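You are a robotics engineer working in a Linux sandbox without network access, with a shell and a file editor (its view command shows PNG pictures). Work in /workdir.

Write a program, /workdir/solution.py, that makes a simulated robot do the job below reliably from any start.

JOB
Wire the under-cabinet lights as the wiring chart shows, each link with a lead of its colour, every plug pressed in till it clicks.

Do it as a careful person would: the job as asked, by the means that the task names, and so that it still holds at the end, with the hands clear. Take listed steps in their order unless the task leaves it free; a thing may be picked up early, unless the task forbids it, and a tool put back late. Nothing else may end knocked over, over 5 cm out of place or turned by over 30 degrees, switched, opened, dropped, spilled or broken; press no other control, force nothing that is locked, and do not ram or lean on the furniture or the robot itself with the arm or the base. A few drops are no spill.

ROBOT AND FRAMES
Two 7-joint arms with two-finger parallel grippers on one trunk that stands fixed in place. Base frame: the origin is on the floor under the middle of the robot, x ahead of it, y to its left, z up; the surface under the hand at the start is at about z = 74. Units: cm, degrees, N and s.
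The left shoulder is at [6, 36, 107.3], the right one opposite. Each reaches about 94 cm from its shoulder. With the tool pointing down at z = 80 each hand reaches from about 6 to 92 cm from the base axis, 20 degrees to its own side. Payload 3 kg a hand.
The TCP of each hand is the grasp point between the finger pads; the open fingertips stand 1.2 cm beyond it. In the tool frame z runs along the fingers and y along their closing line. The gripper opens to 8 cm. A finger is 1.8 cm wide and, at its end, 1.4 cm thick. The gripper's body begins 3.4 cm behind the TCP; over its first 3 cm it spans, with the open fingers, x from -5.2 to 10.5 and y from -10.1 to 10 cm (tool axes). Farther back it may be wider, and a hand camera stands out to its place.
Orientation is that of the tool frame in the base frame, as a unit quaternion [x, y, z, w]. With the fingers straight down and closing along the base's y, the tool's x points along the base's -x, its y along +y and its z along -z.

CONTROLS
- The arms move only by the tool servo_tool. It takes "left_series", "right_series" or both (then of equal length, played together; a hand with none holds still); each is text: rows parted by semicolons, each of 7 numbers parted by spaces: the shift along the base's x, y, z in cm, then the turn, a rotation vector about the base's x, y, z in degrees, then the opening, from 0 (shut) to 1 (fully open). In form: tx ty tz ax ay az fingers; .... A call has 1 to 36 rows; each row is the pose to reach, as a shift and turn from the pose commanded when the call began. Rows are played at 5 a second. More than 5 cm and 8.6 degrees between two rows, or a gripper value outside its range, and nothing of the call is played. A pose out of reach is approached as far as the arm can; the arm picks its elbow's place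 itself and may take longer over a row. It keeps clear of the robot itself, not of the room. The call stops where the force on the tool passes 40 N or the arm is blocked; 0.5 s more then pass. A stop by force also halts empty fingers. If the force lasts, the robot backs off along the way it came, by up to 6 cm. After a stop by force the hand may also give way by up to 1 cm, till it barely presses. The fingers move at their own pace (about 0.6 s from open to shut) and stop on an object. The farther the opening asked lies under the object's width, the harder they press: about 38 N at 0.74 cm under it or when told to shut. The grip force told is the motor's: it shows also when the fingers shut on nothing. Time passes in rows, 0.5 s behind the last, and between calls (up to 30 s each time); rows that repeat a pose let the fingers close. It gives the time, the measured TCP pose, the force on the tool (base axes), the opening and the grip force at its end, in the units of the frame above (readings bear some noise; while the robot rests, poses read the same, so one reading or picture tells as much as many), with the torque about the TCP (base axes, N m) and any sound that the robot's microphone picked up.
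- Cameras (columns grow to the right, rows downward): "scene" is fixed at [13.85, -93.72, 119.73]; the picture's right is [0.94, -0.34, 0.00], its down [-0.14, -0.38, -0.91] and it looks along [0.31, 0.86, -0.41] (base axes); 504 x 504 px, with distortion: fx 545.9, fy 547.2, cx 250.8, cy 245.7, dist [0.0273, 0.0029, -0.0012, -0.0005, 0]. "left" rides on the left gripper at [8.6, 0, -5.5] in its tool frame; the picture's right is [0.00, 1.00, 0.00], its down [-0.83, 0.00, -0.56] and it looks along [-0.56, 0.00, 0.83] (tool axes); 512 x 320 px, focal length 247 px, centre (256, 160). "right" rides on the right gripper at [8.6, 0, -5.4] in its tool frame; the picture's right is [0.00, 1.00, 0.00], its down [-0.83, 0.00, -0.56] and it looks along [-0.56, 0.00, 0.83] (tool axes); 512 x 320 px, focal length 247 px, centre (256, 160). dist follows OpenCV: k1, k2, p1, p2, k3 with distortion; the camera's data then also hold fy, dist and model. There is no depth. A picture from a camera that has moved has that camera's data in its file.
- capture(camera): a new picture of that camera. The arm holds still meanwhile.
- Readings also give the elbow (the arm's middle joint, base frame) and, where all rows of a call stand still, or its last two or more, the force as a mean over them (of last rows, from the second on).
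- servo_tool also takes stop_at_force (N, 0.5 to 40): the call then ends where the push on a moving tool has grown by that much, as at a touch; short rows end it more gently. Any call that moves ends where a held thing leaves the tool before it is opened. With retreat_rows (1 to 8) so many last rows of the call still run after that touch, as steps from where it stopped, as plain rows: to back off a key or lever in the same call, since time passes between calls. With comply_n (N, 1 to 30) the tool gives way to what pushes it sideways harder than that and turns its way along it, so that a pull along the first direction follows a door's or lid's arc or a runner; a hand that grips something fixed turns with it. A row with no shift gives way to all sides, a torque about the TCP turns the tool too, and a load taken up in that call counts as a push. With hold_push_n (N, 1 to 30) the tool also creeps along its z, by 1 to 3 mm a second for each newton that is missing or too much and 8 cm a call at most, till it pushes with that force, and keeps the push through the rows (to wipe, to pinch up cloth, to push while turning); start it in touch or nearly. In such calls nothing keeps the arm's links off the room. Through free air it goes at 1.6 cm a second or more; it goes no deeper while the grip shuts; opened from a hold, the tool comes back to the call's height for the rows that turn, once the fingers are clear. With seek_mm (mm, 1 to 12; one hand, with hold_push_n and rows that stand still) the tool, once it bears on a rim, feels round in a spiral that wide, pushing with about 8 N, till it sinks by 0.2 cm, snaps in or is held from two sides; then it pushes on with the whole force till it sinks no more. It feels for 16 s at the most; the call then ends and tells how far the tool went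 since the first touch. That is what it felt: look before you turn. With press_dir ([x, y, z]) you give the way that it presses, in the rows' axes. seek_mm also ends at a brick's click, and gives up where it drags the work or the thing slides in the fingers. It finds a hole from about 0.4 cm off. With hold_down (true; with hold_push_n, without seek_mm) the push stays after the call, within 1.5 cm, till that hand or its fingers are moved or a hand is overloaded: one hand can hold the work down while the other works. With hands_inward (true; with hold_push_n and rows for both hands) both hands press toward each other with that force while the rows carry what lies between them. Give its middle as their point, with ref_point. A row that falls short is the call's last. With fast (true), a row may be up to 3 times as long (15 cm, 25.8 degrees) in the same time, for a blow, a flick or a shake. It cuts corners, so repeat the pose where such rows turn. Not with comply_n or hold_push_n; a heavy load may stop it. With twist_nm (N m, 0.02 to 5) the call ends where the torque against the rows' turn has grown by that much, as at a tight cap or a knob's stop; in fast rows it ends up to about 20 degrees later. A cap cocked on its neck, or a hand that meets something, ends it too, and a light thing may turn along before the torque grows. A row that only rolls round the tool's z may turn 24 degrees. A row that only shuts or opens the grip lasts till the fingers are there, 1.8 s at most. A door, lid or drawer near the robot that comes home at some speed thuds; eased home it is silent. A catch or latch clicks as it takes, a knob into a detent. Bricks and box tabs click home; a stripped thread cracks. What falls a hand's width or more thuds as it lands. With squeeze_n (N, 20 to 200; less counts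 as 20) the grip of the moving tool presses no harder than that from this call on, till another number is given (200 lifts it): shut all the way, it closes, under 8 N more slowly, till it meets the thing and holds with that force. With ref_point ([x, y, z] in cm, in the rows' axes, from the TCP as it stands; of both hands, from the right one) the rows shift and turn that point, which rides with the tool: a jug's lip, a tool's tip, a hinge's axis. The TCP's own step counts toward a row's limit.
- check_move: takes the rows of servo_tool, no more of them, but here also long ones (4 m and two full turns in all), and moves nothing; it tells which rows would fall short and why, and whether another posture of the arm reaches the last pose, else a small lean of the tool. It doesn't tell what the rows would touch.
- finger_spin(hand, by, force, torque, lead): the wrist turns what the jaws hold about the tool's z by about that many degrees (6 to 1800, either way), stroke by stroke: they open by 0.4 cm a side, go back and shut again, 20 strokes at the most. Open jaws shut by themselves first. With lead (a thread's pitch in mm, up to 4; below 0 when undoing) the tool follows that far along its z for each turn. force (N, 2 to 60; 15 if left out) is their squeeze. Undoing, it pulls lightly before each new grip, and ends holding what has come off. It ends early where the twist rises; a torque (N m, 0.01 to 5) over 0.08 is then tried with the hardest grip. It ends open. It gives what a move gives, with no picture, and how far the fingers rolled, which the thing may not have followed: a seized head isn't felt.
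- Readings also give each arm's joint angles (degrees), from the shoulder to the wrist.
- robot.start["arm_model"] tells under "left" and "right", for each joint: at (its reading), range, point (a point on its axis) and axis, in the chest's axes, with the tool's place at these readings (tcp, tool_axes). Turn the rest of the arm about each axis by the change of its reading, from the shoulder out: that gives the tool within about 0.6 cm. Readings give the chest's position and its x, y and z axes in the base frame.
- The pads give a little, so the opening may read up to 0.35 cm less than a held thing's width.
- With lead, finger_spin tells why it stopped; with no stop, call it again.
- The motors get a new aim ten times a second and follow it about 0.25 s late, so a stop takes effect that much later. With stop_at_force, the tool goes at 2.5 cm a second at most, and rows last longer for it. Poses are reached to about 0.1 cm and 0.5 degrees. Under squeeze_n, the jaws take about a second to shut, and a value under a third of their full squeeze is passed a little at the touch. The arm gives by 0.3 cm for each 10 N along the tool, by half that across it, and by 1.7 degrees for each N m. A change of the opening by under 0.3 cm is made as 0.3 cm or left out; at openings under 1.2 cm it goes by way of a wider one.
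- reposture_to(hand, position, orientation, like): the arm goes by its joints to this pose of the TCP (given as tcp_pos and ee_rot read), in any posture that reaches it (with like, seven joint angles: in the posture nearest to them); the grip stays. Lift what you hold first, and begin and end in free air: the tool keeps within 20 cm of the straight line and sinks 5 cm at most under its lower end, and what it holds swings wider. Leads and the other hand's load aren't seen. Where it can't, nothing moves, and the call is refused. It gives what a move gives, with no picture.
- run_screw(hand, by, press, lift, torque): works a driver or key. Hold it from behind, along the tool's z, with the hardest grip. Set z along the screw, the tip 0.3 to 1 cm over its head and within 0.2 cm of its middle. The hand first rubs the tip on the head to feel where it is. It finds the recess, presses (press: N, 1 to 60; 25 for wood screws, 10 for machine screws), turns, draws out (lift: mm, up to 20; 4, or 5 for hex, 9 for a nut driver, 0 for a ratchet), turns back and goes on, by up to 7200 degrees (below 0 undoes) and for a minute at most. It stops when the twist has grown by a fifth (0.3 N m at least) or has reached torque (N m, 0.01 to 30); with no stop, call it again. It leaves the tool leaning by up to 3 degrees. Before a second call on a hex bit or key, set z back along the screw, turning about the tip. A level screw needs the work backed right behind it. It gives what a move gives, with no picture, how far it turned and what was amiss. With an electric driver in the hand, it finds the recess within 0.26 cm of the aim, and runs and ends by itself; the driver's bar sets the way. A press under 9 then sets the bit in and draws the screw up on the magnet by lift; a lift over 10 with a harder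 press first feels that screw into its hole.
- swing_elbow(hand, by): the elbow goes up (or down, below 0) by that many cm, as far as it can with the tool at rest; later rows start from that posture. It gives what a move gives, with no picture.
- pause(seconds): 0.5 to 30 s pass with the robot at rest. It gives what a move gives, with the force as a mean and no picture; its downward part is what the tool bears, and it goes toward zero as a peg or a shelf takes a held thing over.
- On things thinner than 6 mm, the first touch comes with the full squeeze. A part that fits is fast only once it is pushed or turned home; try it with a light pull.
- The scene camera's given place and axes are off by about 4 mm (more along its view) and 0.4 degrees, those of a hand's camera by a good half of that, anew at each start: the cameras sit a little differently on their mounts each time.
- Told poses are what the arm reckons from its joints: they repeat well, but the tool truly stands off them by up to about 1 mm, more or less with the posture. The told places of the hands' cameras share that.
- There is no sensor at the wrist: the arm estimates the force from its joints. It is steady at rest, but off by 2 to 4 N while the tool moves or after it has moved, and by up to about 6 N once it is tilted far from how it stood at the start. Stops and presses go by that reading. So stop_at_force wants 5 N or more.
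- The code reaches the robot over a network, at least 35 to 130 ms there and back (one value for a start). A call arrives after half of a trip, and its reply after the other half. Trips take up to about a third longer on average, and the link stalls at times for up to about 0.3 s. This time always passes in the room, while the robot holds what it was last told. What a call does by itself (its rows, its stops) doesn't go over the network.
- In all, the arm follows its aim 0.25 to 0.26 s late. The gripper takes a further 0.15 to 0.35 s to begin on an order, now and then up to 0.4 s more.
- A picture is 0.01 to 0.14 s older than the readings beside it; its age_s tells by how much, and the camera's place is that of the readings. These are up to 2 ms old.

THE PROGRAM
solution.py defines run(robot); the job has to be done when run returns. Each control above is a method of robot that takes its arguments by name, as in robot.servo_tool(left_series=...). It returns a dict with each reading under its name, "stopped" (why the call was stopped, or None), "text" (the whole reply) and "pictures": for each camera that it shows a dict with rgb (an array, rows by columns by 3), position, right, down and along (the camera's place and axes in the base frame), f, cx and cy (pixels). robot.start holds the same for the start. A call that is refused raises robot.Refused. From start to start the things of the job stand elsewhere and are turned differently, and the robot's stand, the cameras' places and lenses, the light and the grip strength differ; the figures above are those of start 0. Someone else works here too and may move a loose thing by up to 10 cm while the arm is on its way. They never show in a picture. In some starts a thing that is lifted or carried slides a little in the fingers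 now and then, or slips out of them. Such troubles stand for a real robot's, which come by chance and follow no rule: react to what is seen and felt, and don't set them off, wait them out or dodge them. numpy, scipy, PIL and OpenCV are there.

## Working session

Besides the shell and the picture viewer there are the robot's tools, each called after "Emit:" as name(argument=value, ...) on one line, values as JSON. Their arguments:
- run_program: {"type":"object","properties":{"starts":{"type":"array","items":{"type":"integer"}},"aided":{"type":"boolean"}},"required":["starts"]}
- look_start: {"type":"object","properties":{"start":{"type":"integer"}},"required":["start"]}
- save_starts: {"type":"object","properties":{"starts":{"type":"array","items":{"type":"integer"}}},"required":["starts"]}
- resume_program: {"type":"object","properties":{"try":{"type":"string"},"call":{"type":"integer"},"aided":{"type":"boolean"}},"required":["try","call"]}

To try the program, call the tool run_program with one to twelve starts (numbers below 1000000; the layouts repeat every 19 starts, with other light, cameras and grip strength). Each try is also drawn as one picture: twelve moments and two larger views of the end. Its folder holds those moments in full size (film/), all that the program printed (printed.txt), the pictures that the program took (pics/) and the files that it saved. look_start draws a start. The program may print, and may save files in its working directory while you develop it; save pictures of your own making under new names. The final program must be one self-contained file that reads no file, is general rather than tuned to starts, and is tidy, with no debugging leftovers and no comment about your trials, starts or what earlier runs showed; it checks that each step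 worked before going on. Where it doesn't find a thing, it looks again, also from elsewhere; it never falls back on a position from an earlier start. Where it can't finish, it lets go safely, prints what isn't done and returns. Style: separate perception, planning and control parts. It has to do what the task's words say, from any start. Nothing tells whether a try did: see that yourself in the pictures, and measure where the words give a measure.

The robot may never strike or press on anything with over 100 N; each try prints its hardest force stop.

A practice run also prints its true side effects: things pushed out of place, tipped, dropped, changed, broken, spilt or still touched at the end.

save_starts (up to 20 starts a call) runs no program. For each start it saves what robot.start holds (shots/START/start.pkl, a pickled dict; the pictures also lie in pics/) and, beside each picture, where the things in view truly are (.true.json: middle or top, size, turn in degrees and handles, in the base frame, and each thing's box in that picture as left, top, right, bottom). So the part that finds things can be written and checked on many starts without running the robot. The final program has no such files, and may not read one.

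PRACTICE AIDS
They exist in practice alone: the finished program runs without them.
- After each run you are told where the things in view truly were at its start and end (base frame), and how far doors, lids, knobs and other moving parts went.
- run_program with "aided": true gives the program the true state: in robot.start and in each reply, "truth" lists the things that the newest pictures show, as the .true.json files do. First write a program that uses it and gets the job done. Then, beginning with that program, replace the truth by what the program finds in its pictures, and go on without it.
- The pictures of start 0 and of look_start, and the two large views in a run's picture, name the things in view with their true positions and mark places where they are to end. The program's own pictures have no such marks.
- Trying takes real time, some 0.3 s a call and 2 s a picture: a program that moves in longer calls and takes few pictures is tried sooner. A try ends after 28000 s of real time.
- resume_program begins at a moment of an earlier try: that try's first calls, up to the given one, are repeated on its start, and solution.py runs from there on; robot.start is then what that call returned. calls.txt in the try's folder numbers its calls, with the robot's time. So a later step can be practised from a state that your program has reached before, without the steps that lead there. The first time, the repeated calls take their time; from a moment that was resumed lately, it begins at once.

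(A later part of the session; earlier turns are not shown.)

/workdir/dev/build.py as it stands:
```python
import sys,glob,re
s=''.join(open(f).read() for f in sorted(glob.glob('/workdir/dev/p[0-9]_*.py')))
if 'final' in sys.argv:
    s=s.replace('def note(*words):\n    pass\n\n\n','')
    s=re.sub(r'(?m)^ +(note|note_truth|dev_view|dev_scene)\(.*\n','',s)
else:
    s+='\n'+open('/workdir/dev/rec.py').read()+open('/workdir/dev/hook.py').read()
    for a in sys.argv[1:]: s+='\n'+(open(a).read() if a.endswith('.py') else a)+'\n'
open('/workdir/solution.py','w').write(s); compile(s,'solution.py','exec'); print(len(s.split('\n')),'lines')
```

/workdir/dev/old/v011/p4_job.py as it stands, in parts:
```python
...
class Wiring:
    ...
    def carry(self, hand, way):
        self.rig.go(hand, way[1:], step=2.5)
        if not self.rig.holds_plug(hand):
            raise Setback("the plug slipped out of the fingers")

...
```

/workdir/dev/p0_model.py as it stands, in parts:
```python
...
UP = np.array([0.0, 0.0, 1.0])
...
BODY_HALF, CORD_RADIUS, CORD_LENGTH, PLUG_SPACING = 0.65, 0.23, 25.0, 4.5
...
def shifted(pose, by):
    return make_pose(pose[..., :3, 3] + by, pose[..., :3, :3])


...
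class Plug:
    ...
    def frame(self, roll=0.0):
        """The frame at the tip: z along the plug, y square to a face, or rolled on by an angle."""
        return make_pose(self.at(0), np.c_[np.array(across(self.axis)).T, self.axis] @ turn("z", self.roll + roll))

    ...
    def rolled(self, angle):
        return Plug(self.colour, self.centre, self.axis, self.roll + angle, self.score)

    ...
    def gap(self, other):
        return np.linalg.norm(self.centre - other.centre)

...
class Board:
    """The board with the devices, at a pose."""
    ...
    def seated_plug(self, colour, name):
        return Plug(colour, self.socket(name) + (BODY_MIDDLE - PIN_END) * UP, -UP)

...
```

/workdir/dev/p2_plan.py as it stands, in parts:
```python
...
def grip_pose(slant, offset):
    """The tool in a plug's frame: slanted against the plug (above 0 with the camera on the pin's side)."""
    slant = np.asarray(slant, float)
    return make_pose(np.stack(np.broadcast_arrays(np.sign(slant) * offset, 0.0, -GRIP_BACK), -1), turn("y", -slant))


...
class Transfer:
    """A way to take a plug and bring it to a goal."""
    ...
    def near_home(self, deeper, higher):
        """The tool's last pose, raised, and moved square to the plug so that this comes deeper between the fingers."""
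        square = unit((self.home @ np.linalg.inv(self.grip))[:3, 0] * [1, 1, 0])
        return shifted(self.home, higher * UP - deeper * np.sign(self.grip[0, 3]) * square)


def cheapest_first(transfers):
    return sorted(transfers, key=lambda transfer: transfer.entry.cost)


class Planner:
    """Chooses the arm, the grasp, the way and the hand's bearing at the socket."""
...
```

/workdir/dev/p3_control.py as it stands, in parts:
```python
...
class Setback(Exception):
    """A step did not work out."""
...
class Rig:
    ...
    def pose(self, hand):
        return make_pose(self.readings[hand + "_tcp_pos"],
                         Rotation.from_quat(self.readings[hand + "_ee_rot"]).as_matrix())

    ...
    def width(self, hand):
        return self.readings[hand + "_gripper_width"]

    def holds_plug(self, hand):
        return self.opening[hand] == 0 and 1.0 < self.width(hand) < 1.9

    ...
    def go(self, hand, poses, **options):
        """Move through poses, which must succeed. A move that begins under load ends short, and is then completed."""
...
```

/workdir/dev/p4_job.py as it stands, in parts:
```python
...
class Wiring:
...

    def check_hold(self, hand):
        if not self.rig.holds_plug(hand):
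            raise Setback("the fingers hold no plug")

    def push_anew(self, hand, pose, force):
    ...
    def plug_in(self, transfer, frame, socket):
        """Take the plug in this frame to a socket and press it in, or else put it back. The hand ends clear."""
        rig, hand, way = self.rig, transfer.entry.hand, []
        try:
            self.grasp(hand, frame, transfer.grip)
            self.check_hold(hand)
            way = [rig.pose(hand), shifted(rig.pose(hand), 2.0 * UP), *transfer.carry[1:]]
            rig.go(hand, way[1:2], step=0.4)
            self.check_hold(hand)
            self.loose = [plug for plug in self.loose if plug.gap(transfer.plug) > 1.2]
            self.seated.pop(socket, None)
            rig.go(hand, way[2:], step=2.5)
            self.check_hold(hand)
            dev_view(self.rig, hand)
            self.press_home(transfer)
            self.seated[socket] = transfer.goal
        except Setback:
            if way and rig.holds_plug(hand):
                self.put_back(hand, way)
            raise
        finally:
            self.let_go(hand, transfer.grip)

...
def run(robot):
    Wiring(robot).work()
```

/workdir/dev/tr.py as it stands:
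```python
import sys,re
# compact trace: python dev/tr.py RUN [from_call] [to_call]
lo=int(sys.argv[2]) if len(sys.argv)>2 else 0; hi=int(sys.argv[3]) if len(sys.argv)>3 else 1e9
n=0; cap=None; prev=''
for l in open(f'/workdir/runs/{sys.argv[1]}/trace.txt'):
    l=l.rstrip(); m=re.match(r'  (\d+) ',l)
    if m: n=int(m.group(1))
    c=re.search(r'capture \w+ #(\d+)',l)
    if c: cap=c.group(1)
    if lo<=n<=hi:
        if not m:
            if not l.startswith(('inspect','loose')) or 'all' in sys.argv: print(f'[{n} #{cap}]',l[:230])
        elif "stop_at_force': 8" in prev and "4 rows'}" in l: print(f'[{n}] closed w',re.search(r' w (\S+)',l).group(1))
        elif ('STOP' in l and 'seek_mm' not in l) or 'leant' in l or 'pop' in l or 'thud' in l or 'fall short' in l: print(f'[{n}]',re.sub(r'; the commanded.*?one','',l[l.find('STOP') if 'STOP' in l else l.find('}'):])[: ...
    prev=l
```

```bash
cd /workdir; python dev/tr.py 053_start150 | cut -c1-300 | awk '!/near/ || NR>28'
```

```text
[14 #3] ===== ('white', 'hub 2', 'range IN') 1
[25 #7] free [([-4.9, -1.7, 0.7], [0.92, -0.38, 0.01], -1, 0.97), ([-3.3, 2.7, 0.7], [0.86, -0.5, 0.06], -10, 0.96), ([-1.6, -8.5, 0.9], [-0.27, -0.96, -0.03], -30, 0.9), ([1.7, -2.9, 11.4], [0.7, -0.39, -0.61], 72, 0.56)]
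[25 #7] truth white barrel plug [58.4, -2.5, 75.0] yaw -25.0 tilt 86 | err [ 0.04  0.04 -0.07] mine az -106 tilt 88
[25 #7] RESEAT [-0.77 -0.64  0.  ]
[28 #7] transfer left 1.25 slant 42 offset 0.75 droll 90 grasp z [ 0.51  0.43 -0.74] end z [ 0.58  0.33 -0.74] 62 goal y [-0.87 -0.5   0.  ] lean 0
[33] } t=512/59 [63.33, 2.8, 82.56] w 1.26 F [-2.1, 1.1, -2.4] q [-86, -70, 118, 106, 29, 32, 71]  heard: pop
[36 #8] seek [-0.06 -0.09 -0.07] turned 1.8 w 1.26 True True
[40] STOP stopped in row 10 (left hand): the force on the tool changed by as much as was asked; the commanded pose now lies on the row's line, as far along as the tool got
[40 #8] regrip [ 0.05 -0.01 -0.01] 1
[62 #14] ===== ('white', 'hub 2', 'range IN') 2
[74 #18] free [([-3.3, 2.7, 0.8], [0.87, -0.49, 0.02], 1, 0.96), ([-5.0, -1.7, 0.8], [0.93, -0.38, -0.0], -1, 0.95), ([-4.5, -6.8, 1.0], [-0.64, -0.77, -0.05], 50, 0.92), ([-5.6, -1.8, 6.6], [-0.87, -0.06, 0.48], -41, 0.5)]
[74 #18] truth white barrel plug [55.7, -0.8, 74.9] yaw -42.0 tilt 89 | err [-0.1   0.02  0.18] mine az -130 tilt 87
[78 #18] transfer right 7.48 slant -80 offset -0.55 droll 45 grasp z [-0.02 -0.15 -0.99] end z [ 0.98  0.   -0.17] 7 goal y [-0.71 -0.71  0.  ] lean 0
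[79 #18] REST
[80 #19] hover [ 0.08 -0.01 -0.1 ] [-0.01  0.    0.01] 0.9 0.83 1.0
[80 #19] truth white barrel plug [55.7, -0.8, 74.9] yaw -42.0 tilt 89 | err [-0.02  0.02  0.08] mine az -130 tilt 88
[81 #19]     near [55.7, -0.8, 74.9] yaw -42.0 tilt 89 in tool [-0.34 -0.01  3.84]
[82 #19]     near [55.7, -0.7, 74.8] yaw -45.0 tilt 90 in tool [-0.43 -0.05  0.82]
[82 #19]     near [55.1, 4.3, 74.6] yaw -113.0 tilt 90 in tool [ 2.95 -3.74  0.27]
[83 #19]     near [55.7, -0.8, 74.7] yaw 149.0 tilt 89 in tool [-0.5   0.01  0.94]
[83 #19]     near [55.1, 4.3, 74.6] yaw -113.0 tilt 90 in tool [ 2.95 -3.74  0.27]
[84 #19]     near [55.8, -0.8, 76.7] yaw 149.0 tilt 89 in tool [-0.41  0.05  0.88]
[85 #19]     near [64.1, -0.7, 82.8] yaw 180.0 tilt 2 in tool [-0.48 -0.01  0.9 ]
[86 #20]     near [64.1, -0.7, 82.8] yaw 180.0 tilt 2 in tool [-0.48 -0.01  0.9 ]
[87 #20]     near [63.9, -0.8, 79.8] yaw 179.0 tilt 0 in tool [-0.47  0.    0.91]
[87 #20]     near [63.9, 3.4, 79.8] yaw -60.0 tilt 1 in tool [-0.48 -4.2   0.87]
[87 #20] seek [-0.24 -0.01 -0.14] turned 2.2 w 1.22 True True
[88 #20]     near [63.9, -0.8, 79.8] yaw 179.0 tilt 0 in tool [-0.48  0.    0.91]
[88 #20]     near [63.9, 3.4, 79.8] yaw -60.0 tilt 1 in tool [-0.49 -4.2   0.86]
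[89 #20]     near [63.9, -0.8, 79.8] yaw 179.0 tilt 0 in tool [-0.88  0.05  0.56]
[89 #20]     near [63.9, 3.4, 79.8] yaw -60.0 tilt 1 in tool [-0.87 -4.15  0.55]
[90 #20]     near [63.9, -0.8, 79.8] yaw 180.0 tilt 1 in tool [-0.9   0.06  0.56]
[90 #20]     near [63.9, 3.4, 79.8] yaw -60.0 tilt 1 in tool [-0.89 -4.14  0.54]
[91] STOP stopped in row 9 (right hand): the force on the tool changed by as much as was asked; the commanded pose now lies on the row's line, as far along as the tool got
[91 #20]     near [63.9, -0.8, 79.8] yaw 180.0 tilt 1 in tool [-0.89  0.04  0.55]
[91 #20]     near [63.9, 3.4, 79.8] yaw -59.0 tilt 1 in tool [-0.88 -4.16  0.53]
[91 #20] regrip [ 0.06  0.02 -0.06] 2
[92 #20]     near [63.9, -0.8, 79.8] yaw 180.0 tilt 0 in tool [-0.9   0.05  0.54]
[92 #20]     near [63.9, 3.4, 79.8] yaw -59.0 tilt 1 in tool [-0.9  -4.15  0.52]
[98 #20] transfer left 2.34 slant 42 offset 0.75 droll 90 grasp z [ 0.47  0.47 -0.74] end z [ 0.53  0.19 -0.83] 62 goal y [-0.94 -0.34  0.  ] lean 8
[100 #20]     near [63.9, -0.8, 79.8] yaw 180.0 tilt 0 in tool [-1.38  0.05  3.86]
[101 #20]     near [63.9, -0.8, 79.8] yaw 180.0 tilt 0 in tool [-0.02 -0.09  1.12]
[101 #20]     near [63.9, 3.4, 79.8] yaw -59.0 tilt 1 in tool [-2.25  2.86  3.12]
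[102 #20]     near [63.8, -0.8, 79.9] yaw -179.0 tilt 2 in tool [-0.01  0.01  1.05]
[102 #20]     near [63.9, 3.4, 79.8] yaw -59.0 tilt 1 in tool [-2.22  2.9   3.16]
[103] } t=661/253 [63.28, -1.21, 82.54] w 1.74 F [-1.6, 1.1, -2.8] q [-84, -81, 111, 96, 39, 46, 73]  heard: pop
[103 #20]     near [63.8, -0.7, 81.7] yaw -179.0 tilt 2 in tool [ 0.02 -0.01  1.11]
[104 #20]     near [70.8, -1.3, 81.6] yaw -158.0 tilt 17 in tool [1.28 0.01 0.83]
[105 #20]     near [71.0, -1.4, 81.5] yaw -158.0 tilt 17 in tool [ 1.3  -0.02  0.79]
[106 #21]     near [71.0, -1.4, 81.5] yaw -158.0 tilt 17 in tool [ 1.3  -0.02  0.79]
[107 #21]     near [69.8, -1.2, 79.4] yaw -156.0 tilt 19 in tool [ 1.3  -0.01  0.74]
[107 #21] seek [-0.71  0.34  0.8 ] turned 3.2 w 1.26 True False
[108] STOP stopped in row 18 (left hand): the force on the tool changed by as much as was asked; the commanded pose now lies on the row's line, as far along as the tool got
[108 #21]     near [70.0, -1.5, 79.5] yaw -161.0 tilt 25 in tool [ 1.45 -0.02  0.59]
[108 #21] righted [-0.32  0.1   0.87] False
[109 #21]     near [69.3, -1.3, 79.0] yaw 133.0 tilt 36 in tool [2.26 0.33 0.87]
[110 #21]     near [69.5, -1.2, 79.0] yaw 121.0 tilt 47 in tool [2.22 0.87 0.26]
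[111 #21]     near [69.5, -1.0, 79.0] yaw 116.0 tilt 45 in tool [2.25 0.83 0.41]
[112 #21]     near [68.8, -1.4, 77.9] yaw 91.0 tilt 30 in tool [3.54 0.64 0.95]
[112 #21] regrip [-0.01  0.04  0.  ] 2
[113 #21]     near [68.7, -1.4, 77.7] yaw 92.0 tilt 38 in tool [3.72 0.64 1.08]
[115] } t=703/360 [66.62, -2.93, 101.0] w 2.18 F [-0.8, 1.5, -3.1] q [-85, -58, 106, 99, 38, 42, 38]  heard: thud
[116 #21] SETBACK the fingers hold no plug
[135 #28] ===== ('white', 'hub 2', 'range IN') 3
[147 #32] free [([-3.3, 2.7, 0.6], [0.86, -0.51, 0.06], -13, 0.99), ([-5.0, -1.7, 0.6], [0.92, -0.38, 0.0], -1, 0.99), ([6.1, -11.3, 2.9], [-0.63, 0.77, -0.07], -21, 0.94), ([-9.9, 0.2, 0.3], [-0.95, 0.3, -0.1], -14, 0.55), ([-16.7, 4.2, -0
[158 #36] free [([-4.9, -1.7, 0.7], [0.93, -0.37, 0.02], 9, 0.99), ([-3.3, 2.7, 0.6], [0.87, -0.48, -0.0], 0, 0.99), ([6.1, -11.3, 2.9], [-0.63, 0.77, -0.03], -15, 0.97), ([20.9, 12.5, 8.8], [-0.71, 0.54, 0.44], 25, 0.65), ([20.4, 12.8, 6.8
[158 #36] RESEAT [-0.87 -0.5   0.  ]
[162 #36] transfer right 4.71 slant 34 offset 0.75 droll 0 grasp z [-0.28  0.48 -0.83] end z [ 0.48  0.28 -0.83] 34 goal y [-0.5   0.87  0.  ] lean 0
[164 #36]     near [63.8, 3.4, 79.9] yaw -62.0 tilt 3 in tool [-1.82 -0.01  3.6 ]
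[165 #36]     near [63.8, 3.5, 79.9] yaw -61.0 tilt 3 in tool [-0.26 -0.03  0.99]
[166 #36]     near [63.8, 3.5, 79.9] yaw -61.0 tilt 3 in tool [-0.26 -0.01  1.03]
[167] } t=797/465 [64.21, 2.8, 82.56] w 1.26 F [-2.9, -1.3, 0.2] q [9, 50, 23, 88, 22, 51, -110]  heard: pop
[167 #36]     near [63.9, 3.5, 81.9] yaw -61.0 tilt 3 in tool [-0.26 -0.09  0.97]
[168 #36]     near [63.9, 3.4, 82.6] yaw -150.0 tilt 3 in tool [-0.3  -0.02  1.02]
[169 #37]     near [63.9, 3.4, 82.6] yaw -150.0 tilt 3 in tool [-0.3  -0.02  1.02]
[170 #37]     near [63.9, 3.4, 79.8] yaw -150.0 tilt 0 in tool [-0.26  0.    1.01]
[170 #37] seek [ 0.01 -0.02 -0.05] turned 1.1 w 1.26 True True
[171 #37]     near [63.9, 3.4, 79.8] yaw -150.0 tilt 0 in tool [-0.26  0.01  1.01]
[172 #37]     near [63.9, 3.4, 79.8] yaw -150.0 tilt 0 in tool [ 0.03 -0.02  1.2 ]
[173 #37]     near [63.9, 3.4, 79.8] yaw -150.0 tilt 0 in tool [ 0.03 -0.01  1.19]
[174] STOP stopped in row 12 (right hand): the force on the tool changed by as much as was asked; the commanded pose now lies on the row's line, as far along as the tool got
[174 #37]     near [63.9, 3.4, 79.8] yaw -150.0 tilt 0 in tool [ 0.05 -0.02  1.17]
[174 #37] regrip [ 0.02  0.   -0.04] 3
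[175 #37]     near [63.9, 3.3, 79.8] yaw -150.0 tilt 2 in tool [ 0.15 -0.08  1.04]
[197 #43] ===== ('white', 'hub 2', 'range IN') 4
[209 #47] free [([-3.3, 2.8, 0.6], [0.86, -0.5, 0.06], -8, 0.99), ([-4.9, -1.7, 0.6], [0.92, -0.38, 0.01], -1, 0.99), ([-10.0, 0.3, 0.1], [-0.94, 0.32, -0.13], -18, 0.55)]
[220 #51] free [([-3.3, 2.7, 0.7], [0.87, -0.48, 0.02], 0, 0.99), ([-5.0, -1.7, 0.7], [0.93, -0.38, 0.01], 6, 0.99), ([19.2, 13.7, 5.1], [-0.55, -0.31, -0.78], -36, 0.63), ([19.7, 11.0, 9.7], [-0.11, 0.99, 0.03], 36, 0.59)]
[220 #51] RESEAT [-0.5   0.87  0.  ]
[223 #51] transfer left 4.52 slant 42 offset 0.75 droll 0 grasp z [ 0.58  0.33 -0.74] end z [ 0.66 -0.12 -0.74] 52 goal y [0.17 0.98 0.  ] lean 0
[225 #51]     near [63.9, 3.3, 79.8] yaw -150.0 tilt 2 in tool [-1.22 -0.07  3.83]
[226 #51]     near [63.9, 3.3, 79.8] yaw -149.0 tilt 2 in tool [-0.13 -0.15  1.03]
[227 #51]     near [63.9, 3.4, 79.9] yaw -151.0 tilt 1 in tool [-0.21 -0.05  1.01]
[228] } t=913/624 [63.2, 3.03, 82.45] w 1.26 F [-1.6, 1.4, -2.7] q [-89, -63, 123, 112, 21, 19, 67]  heard: pop
[228 #51]     near [63.9, 3.4, 81.8] yaw -151.0 tilt 1 in tool [-0.15 -0.02  1.01]
[229 #51]     near [63.9, 3.4, 82.7] yaw 170.0 tilt 1 in tool [-0.19  0.07  1.03]
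[230 #52]     near [63.9, 3.4, 82.7] yaw 170.0 tilt 1 in tool [-0.19  0.07  1.03]
[231 #52]     near [63.9, 3.4, 79.8] yaw 170.0 tilt 1 in tool [-0.18  0.03  1.05]
[231 #52] seek [-0.05 -0.01 -0.09] turned 1.0 w 1.26 True True
[232 #52]     near [63.9, 3.4, 79.8] yaw 170.0 tilt 1 in tool [-0.18  0.03  1.05]
[233 #52]     near [63.9, 3.4, 79.8] yaw 170.0 tilt 1 in tool [0.21 0.04 1.16]
[234 #52]     near [63.9, 3.4, 79.8] yaw 170.0 tilt 1 in tool [0.19 0.01 1.16]
[235] STOP stopped in row 11 (left hand): the force on the tool changed by as much as was asked; the commanded pose now lies on the row's line, as far along as the tool got
[235 #52]     near [63.9, 3.4, 79.8] yaw 170.0 tilt 1 in tool [0.18 0.04 1.14]
[235 #52] regrip [ 0.01 -0.02 -0.06] 4
[236 #52]     near [63.9, 3.4, 79.8] yaw 170.0 tilt 1 in tool [0.2  0.03 1.15]
[257 #58] ===== ('white', 'hub 2', 'range IN') 5
[269 #62] free [([-3.3, 2.7, 0.6], [0.87, -0.49, 0.04], -4, 0.99), ([-5.0, -1.7, 0.6], [0.92, -0.39, 0.01], 1, 0.99), ([-16.2, 3.8, 0.2], [-0.79, 0.61, 0.05], -28, 0.59)]
[280 #66] free [([-5.0, -1.7, 0.7], [0.92, -0.39, 0.01], 3, 0.99), ([-3.3, 2.7, 0.7], [0.87, -0.5, 0.04], -23, 0.99), ([6.6, -6.1, 3.8], [0.45, 0.65, -0.61], 30, 0.58), ([20.5, 12.7, 6.9], [-0.34, 0.92, 0.18], 33, 0.57)]
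[280 #66] RESEAT [0.17 0.98 0.  ]
[284 #66] transfer right 3.75 slant 34 offset 0.75 droll 0 grasp z [ 0.55 -0.1  -0.83] end z [-0.43  0.36 -0.83] 24 goal y [-0.64 -0.77  0.  ] lean 0
[286 #66]     near [63.9, 3.4, 79.8] yaw 170.0 tilt 1 in tool [-1.7  -0.05  3.69]
[287 #66]     near [63.9, 3.4, 79.8] yaw 170.0 tilt 1 in tool [-0.23  0.06  1.08]
[288 #66]     near [63.9, 3.3, 79.8] yaw 170.0 tilt 1 in tool [-0.22 -0.05  1.12]
[289] } t=1036/775 [63.08, 3.47, 82.5] w 1.26 F [-0.6, -2.2, -0.7] q [42, 40, -8, 104, -59, 23, 100]  heard: pop
[289 #66]     near [63.9, 3.3, 81.8] yaw 170.0 tilt 1 in tool [-0.3  -0.03  1.05]
[290 #66]     near [60.6, 3.5, 82.6] yaw -41.0 tilt 1 in tool [-0.19 -0.04  1.07]
[291 #66]     near [63.8, 3.3, 82.5] yaw -40.0 tilt 1 in tool [-0.19  0.03  1.09]
[292 #67]     near [63.8, 3.3, 82.6] yaw -40.0 tilt 1 in tool [-0.24  0.03  1.01]
[293 #67]     near [63.9, 3.4, 79.8] yaw -40.0 tilt 0 in tool [-0.24 -0.01  1.07]
[293 #67] seek [ 0.1  -0.04  0.01] turned 0.9 w 1.26 True True
[294 #67]     near [63.9, 3.4, 79.8] yaw -40.0 tilt 1 in tool [-0.24 -0.02  1.08]
[295 #67]     near [63.9, 3.4, 79.8] yaw -40.0 tilt 1 in tool [0.1  0.01 1.14]
[296 #67]     near [63.9, 3.4, 79.8] yaw -40.0 tilt 0 in tool [ 0.1  -0.01  1.13]
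[297] STOP stopped in row 10 (right hand): the force on the tool changed by as much as was asked; the commanded pose now lies on the row's line, as far along as the tool got
[297 #67]     near [63.9, 3.4, 79.8] yaw -40.0 tilt 0 in tool [0.09 0.01 1.12]
[297 #67] regrip [ 0.01  0.04 -0.05] 5
[298 #67]     near [63.9, 3.4, 79.8] yaw -40.0 tilt 1 in tool [ 0.09 -0.01  1.13]
```

```bash
cd /workdir && cat > tmp/t79.py <<'E'
import re,glob,numpy as np,os
rows=[]
for f in sorted(glob.glob('/workdir/runs/0[2-5]*/trace.txt')):
    t=open(f).read(); run=f.split('/')[-2]
    if int(run[:3])<28: continue
    for s in re.split(r'\ntransfer ',t)[1:]:
        s=s.split('=====')[0]
        m=re.search(r'\nseek \[(.*?)\] turned (\S+) w (\S+) (\w+) (\w+)',s)
        if not m: continue
        d=np.array(m[1].split(),float); sb=re.search('SETBACK (.*)',s)
        ws=[float(w) for w in re.findall(r' w (\d\.\d+) F',s.split('\nseek')[0]) if float(w)<2]
        hd=s.split('\n')[0]; sl=re.search(r'slant (\S+) offset (\S+)',hd); ln=re.search(r'lean (\d+)',hd)
        rows.append((run,np.hypot(*d[:2]),d[2],m[4],m[5],sb[1] if sb else '',ws,sl and sl[1],sl and sl[2],ln and ln[1]))
print(len(rows))
ok=[r for r in rows if not r[5]]
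lat=np.array([r[1] for r in ok]); print('ok lateral pct',np.percentile(lat,[50,90,99,100]).round(2))
print('not clicked at seek',sum(r[4]=='False' for r in ok),'of',len(ok))
for r in rows:
    if r[5] or r[1]>0.42 or (len(r[6])>2 and max(r[6][1:])-min(r[6][1:])>0.2): print(r[0],'lat %.2f z %.2f'%r[1:3],*r[3:])
E
python tmp/t79.py
```

```text
120
ok lateral pct [0.14 0.33 0.56 0.77]
not clicked at seek 27 of 116
045_start102 lat 0.47 z 0.86 True False  [1.23, 1.23, 1.23, 1.23] 42 0.93 8
045_start105 lat 0.77 z 1.07 True False  [1.24, 1.24, 1.21, 1.24] 42 0.93 8
045_start110 lat 0.49 z 0.88 True False  [1.23, 1.23, 1.23, 1.22] 42 0.93 8
045_start147 lat 0.72 z 0.57 True False the fingers hold no plug [1.29, 1.26, 1.23, 1.18] 42 0.93 8
050_start105 lat 0.46 z 0.63 True False  [1.21, 1.21, 1.21, 1.21] 42 0.93 0
050_start105 lat 0.17 z 0.20 True True  [1.67, 1.67, 1.24, 1.21] 42 0.55 0
050_start110 lat 0.57 z 1.00 True False  [1.23, 1.23, 1.22, 1.22] 42 0.93 8
050_start147 lat 0.49 z 0.36 True False  [1.26, 1.26, 1.26, 1.26] 42 0.93 0
050_start150 lat 0.11 z -0.34 True False the fingers hold no plug [1.37, 1.18, 1.18, 1.18] 50 0.93 0
051_start105 lat 0.10 z 0.19 True False the plug does not go home [1.3, 1.3, 1.3, 1.3] 34 0.75 0
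053_start150 lat 0.79 z 0.80 True False the fingers hold no plug [1.74, 1.74, 1.26, 1.26, 1.26] 42 0.75 8
```

```bash
cd /workdir && cat > tmp/t80.py <<'E'
import re,glob,numpy as np,os,collections
rows=[]
for f in sorted(glob.glob('/workdir/runs/0*/trace.txt')):
    t=open(f).read(); run=f.split('/')[-2]
    if int(run[:3])<15: continue
    for s in re.split(r'\ntransfer ',t)[1:]:
        s=s.split('=====')[0]
        if 'seek_mm' not in s: continue
        pre=s[:s.index('seek_mm')].rsplit('\n',1)[0]; sb=re.search('SETBACK (.*)',s)
        ws=[float(w) for w in re.findall(r' w (\d\.\d+) F',pre) if float(w)<2]
        near=re.findall(r'in tool \[(.*?)\]',pre); 
        P=[np.array(n.split(),float) for n in near]; P=[p for p in P if abs(p[1])<0.5 and p[2]<2.6]
        hd=s.split('\n')[0]; sl=re.search(r'slant (\S+)',hd); of=re.search(r'offset (\S+)',hd)
        rows.append((run,ws,sl and sl[1],of and of[1],sb[1] if sb else '',(P[0].round(1).tolist(),P[-1].round(1).tolist()) if P else None, np.linalg.norm(P[0]-P[-1]) if P else 0))
print(len(rows)); print(collections.Counter(r[1][-1] for r in rows if r[1]).most_common())
for r in rows:
    if r[1] and (max(r[1])-min(r[1])>0.055 or min(r[1])<1.195 or r[4] or r[6]>0.45): print(*r[:6])
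E
python tmp/t80.py
```

```text
956
[(1.22, 285), (1.23, 194), (1.24, 152), (1.25, 126), (1.21, 76), (1.26, 60), (1.2, 30), (1.19, 11), (1.68, 4), (1.67, 4), (1.18, 3), (1.72, 2), (1.66, 2), (1.7, 2), (1.69, 1), (1.55, 1), (1.57, 1), (1.65, 1), (1.3, 1)]
015_start52 [1.25, 1.25] 34 0.93 the plug does not go home None
015_start53 [1.19, 1.19] 34 0.93 the left hand did not arrive: it fell short None
015_start54 [1.2, 1.2] 28 0.93 the right hand did not arrive: it fell short None
015_start55 [1.69, 1.69] 34 0.55 the right hand did not arrive: it fell short None
015_start55 [1.22, 1.19] -72 -0.93  None
015_start57 [1.23, 1.23] 34 0.93 the left hand did not arrive: it fell short None
015_start60 [1.19, 1.19] 34 0.93  None
015_start60 [1.19, 1.19, 1.19] -58 -0.93  None
015_start60 [1.19, 1.19] 40 0.93  None
015_start60 [1.19, 1.19, 1.19] -58 -0.93  None
015_start60 [1.19, 1.19] -72 -0.93  None
015_start60 [1.19, 1.19, 1.19] -65 -0.93  None
015_start60 [1.19, 1.19, 1.19] -58 -0.93  None
021_start79 [1.22, 1.22, 1.22] 34 0.93 the plug does not go home ([-0.8, 0.1, 1.3], [-0.8, -0.0, 1.4])
021_start85 [1.55, 1.55, 1.55] 50 0.93 the plug has slipped in the fingers ([-0.0, 0.1, 1.4], [-0.1, 0.0, 1.4])
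021_start90 [1.51, 1.23, 1.23] 50 0.93  ([-0.0, -0.1, 1.3], [-0.1, -0.0, 1.4])
028_start102 [1.19, 1.19, 1.19] 34 0.93  ([-0.6, -0.3, 1.5], [-0.6, -0.0, 1.4])
028_start104 [1.72, 1.72, 1.72] -50 -0.93 the plug has slipped in the fingers ([-0.5, 0.0, 1.2], [-0.7, 0.0, 1.2])
028_start105 [1.21, 1.21, 1.21] 34 0.93 the plug does not go home ([-0.6, -0.4, 1.8], [-0.6, 0.1, 1.7])
028_start105 [1.21, 1.21, 1.21] 50 0.93  ([-0.0, -0.4, 1.9], [0.1, 0.2, 1.9])
028_start110 [1.18, 1.18, 1.18] 34 0.93  ([-0.5, -0.1, 1.6], [-0.6, -0.1, 1.7])
028_start99 [1.66, 1.66, 1.66] 34 0.93 the plug has slipped in the fingers ([-0.1, -0.0, 1.1], [-0.1, 0.0, 1.1])
031_start114 [1.57, 1.57, 1.57] -60 -0.55 the plug has slipped in the fingers ([-0.3, 0.0, 0.8], [-0.4, -0.1, 0.8])
031_start127 [1.19, 1.19, 1.19] 34 0.93  ([-0.6, 0.0, 1.3], [-0.6, -0.1, 1.3])
031_start128 [1.18, 1.18, 1.18] 34 0.93  ([-0.9, -0.3, 1.4], [-0.8, -0.1, 1.5])
034_start116 [1.24, 1.24, 1.24] 34 0.93 the right hand cannot rise ([-0.6, 0.1, 0.8], [-0.7, -0.1, 0.8])
045_start147 [1.29, 1.26, 1.23] 42 0.93 the fingers hold no plug ([-0.3, -0.0, 1.5], [-0.5, -0.1, 1.8])
050_start105 [1.67, 1.67, 1.24] 42 0.55  ([0.1, -0.1, 0.7], [0.2, 0.1, 0.9])
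050_start150 [1.37, 1.18, 1.18] 50 0.93 the fingers hold no plug ([-0.3, 0.1, 1.2], [-1.1, 0.1, 1.3])
051_start105 [1.3, 1.3, 1.3] 34 0.75 the plug does not go home ([-0.1, -0.0, 0.8], [-0.1, 0.0, 0.9])
053_start150 [1.74, 1.74, 1.26, 1.26] 42 0.75 the fingers hold no plug ([-0.0, -0.1, 1.1], [1.3, -0.0, 0.8])
```

```bash
cd /workdir && python - <<'E'
p='dev/p2_plan.py'; s=open(p).read()
s=s.replace('''        return shifted(self.home, higher * UP - deeper * np.sign(self.grip[0, 3]) * square)
''','''        return shifted(self.home, higher * UP - deeper * np.sign(self.grip[0, 3]) * square)

    def delivered(self, width):
        """The plug at its goal, with its faces against the pads or, where the fingers stand wider, its edges."""
        x, y, _ = self.home[:3, 1] @ self.goal.frame()[:3, :3]
        roll = np.degrees(np.arctan2(-x, y)) - 45 * (width > 2.25 * BODY_HALF)
        return self.goal.rolled((roll + 45) % 90 - 45)
''')
open(p,'w').write(s)
p='dev/p4_job.py'; s=open(p).read()
s=s.replace('''    def check_hold(self, hand):
        if not self.rig.holds_plug(hand):
            raise Setback("the fingers hold no plug")
''','''    def check_hold(self, hand, width_before=0.0):
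        if not self.rig.holds_plug(hand):
            raise Setback("the fingers hold no plug")
        if self.rig.width(hand) < width_before - 0.05:
            raise Setback("the plug has shifted in the fingers")
''')
s=s.replace('''            way = [rig.pose(hand), shifted(rig.pose(hand), 2.0 * UP), *transfer.carry[1:]]
            rig.go(hand, way[1:2], step=0.4)
            self.check_hold(hand)
''','''            way, width = [rig.pose(hand), shifted(rig.pose(hand), 2.0 * UP), *transfer.carry[1:]], rig.width(hand)
            rig.go(hand, way[1:2], step=0.4)
            self.check_hold(hand, width)
''')
s=s.replace('''            rig.go(hand, way[2:], step=2.5)
            self.check_hold(hand)
''','''            rig.go(hand, way[2:], step=2.5)
            self.check_hold(hand, width)
''')
s=s.replace("self.seated[socket] = transfer.goal\n","self.seated[socket] = transfer.delivered(rig.width(hand))\n")
open(p,'w').write(s)
E
grep -n "def plug_in" -A 24 dev/p4_job.py; cat > tmp/t81.py <<'E'
exec(open('/workdir/tmp/h.py').read())
B=Board(60,5,74,3); g=B.seated_plug('white','hub 3').rolled(20)
for held in (0,45,90,30):
    T=Transfer(None,g,g,None,grip_pose(42,.93),None,None,g.frame(held)@grip_pose(42,.93))
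    print(held,[round(T.delivered(w).roll,1) for w in (1.22,1.7)])
E
python tmp/t81.py
```

```text
332:    def plug_in(self, transfer, frame, socket):
333-        """Take the plug in this frame to a socket and press it in, or else put it back. The hand ends clear."""
334-        rig, hand, way = self.rig, transfer.entry.hand, []
335-        try:
336-            self.grasp(hand, frame, transfer.grip)
337-            self.check_hold(hand)
338-            way, width = [rig.pose(hand), shifted(rig.pose(hand), 2.0 * UP), *transfer.carry[1:]], rig.width(hand)
339-            rig.go(hand, way[1:2], step=0.4)
340-            self.check_hold(hand, width)
341-            self.loose = [plug for plug in self.loose if plug.gap(transfer.plug) > 1.2]
342-            self.seated.pop(socket, None)
343-            rig.go(hand, way[2:], step=2.5)
344-            self.check_hold(hand, width)
345-            dev_view(self.rig, hand)
346-            self.press_home(transfer)
347-            self.seated[socket] = transfer.delivered(rig.width(hand))
348-        except Setback:
349-            if way and rig.holds_plug(hand):
350-                self.put_back(hand, way)
351-            raise
352-        finally:
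353-            self.let_go(hand, transfer.grip)
354-
355-    # ------------------------------------------------------------------------------------ mending a bad lie
356-
0 [np.float64(20.0), np.float64(-25.0)]
45 [np.float64(-25.0), np.float64(20.0)]
90 [np.float64(20.0), np.float64(-25.0)]
30 [np.float64(50.0), np.float64(5.0)]
```

```bash
cd /workdir && python - <<'E'
p='dev/p4_job.py'; s=open(p).read()
s=s.replace('''    def check_hold(self, hand, width_before=0.0):
        if not self.rig.holds_plug(hand):
            raise Setback("the fingers hold no plug")
        if self.rig.width(hand) < width_before - 0.05:
            raise Setback("the plug has shifted in the fingers")
''','''    def check_hold(self, hand):
        if not self.rig.holds_plug(hand):
            raise Setback("the fingers hold no plug")

    def check_unshifted(self, hand, width):
        """Fingers that held a plug at this width close further as it rolls in them or slides to the pads' rim."""
        self.check_hold(hand)
        if self.rig.width(hand) < width - 0.05:
            raise Setback("the plug has shifted in the fingers")
''')
s=s.replace('''            self.check_hold(hand, width)
            self.loose = [plug for plug in self.loose if plug.gap(transfer.plug) > 1.2]
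            self.seated.pop(socket, None)
            rig.go(hand, way[2:], step=2.5)
            self.check_hold(hand, width)
''','''            self.check_hold(hand)
            self.loose = [plug for plug in self.loose if plug.gap(transfer.plug) > 1.2]
            self.seated.pop(socket, None)
            self.check_unshifted(hand, width)
            rig.go(hand, way[2:], step=2.5)
            self.check_unshifted(hand, width)
''')
open(p,'w').write(s)
E
mkdir -p dev/old/v054 && cp dev/p*.py dev/old/v054/ && python dev/build.py "Wiring.STEPS=24"
```

```text
1833 lines
```

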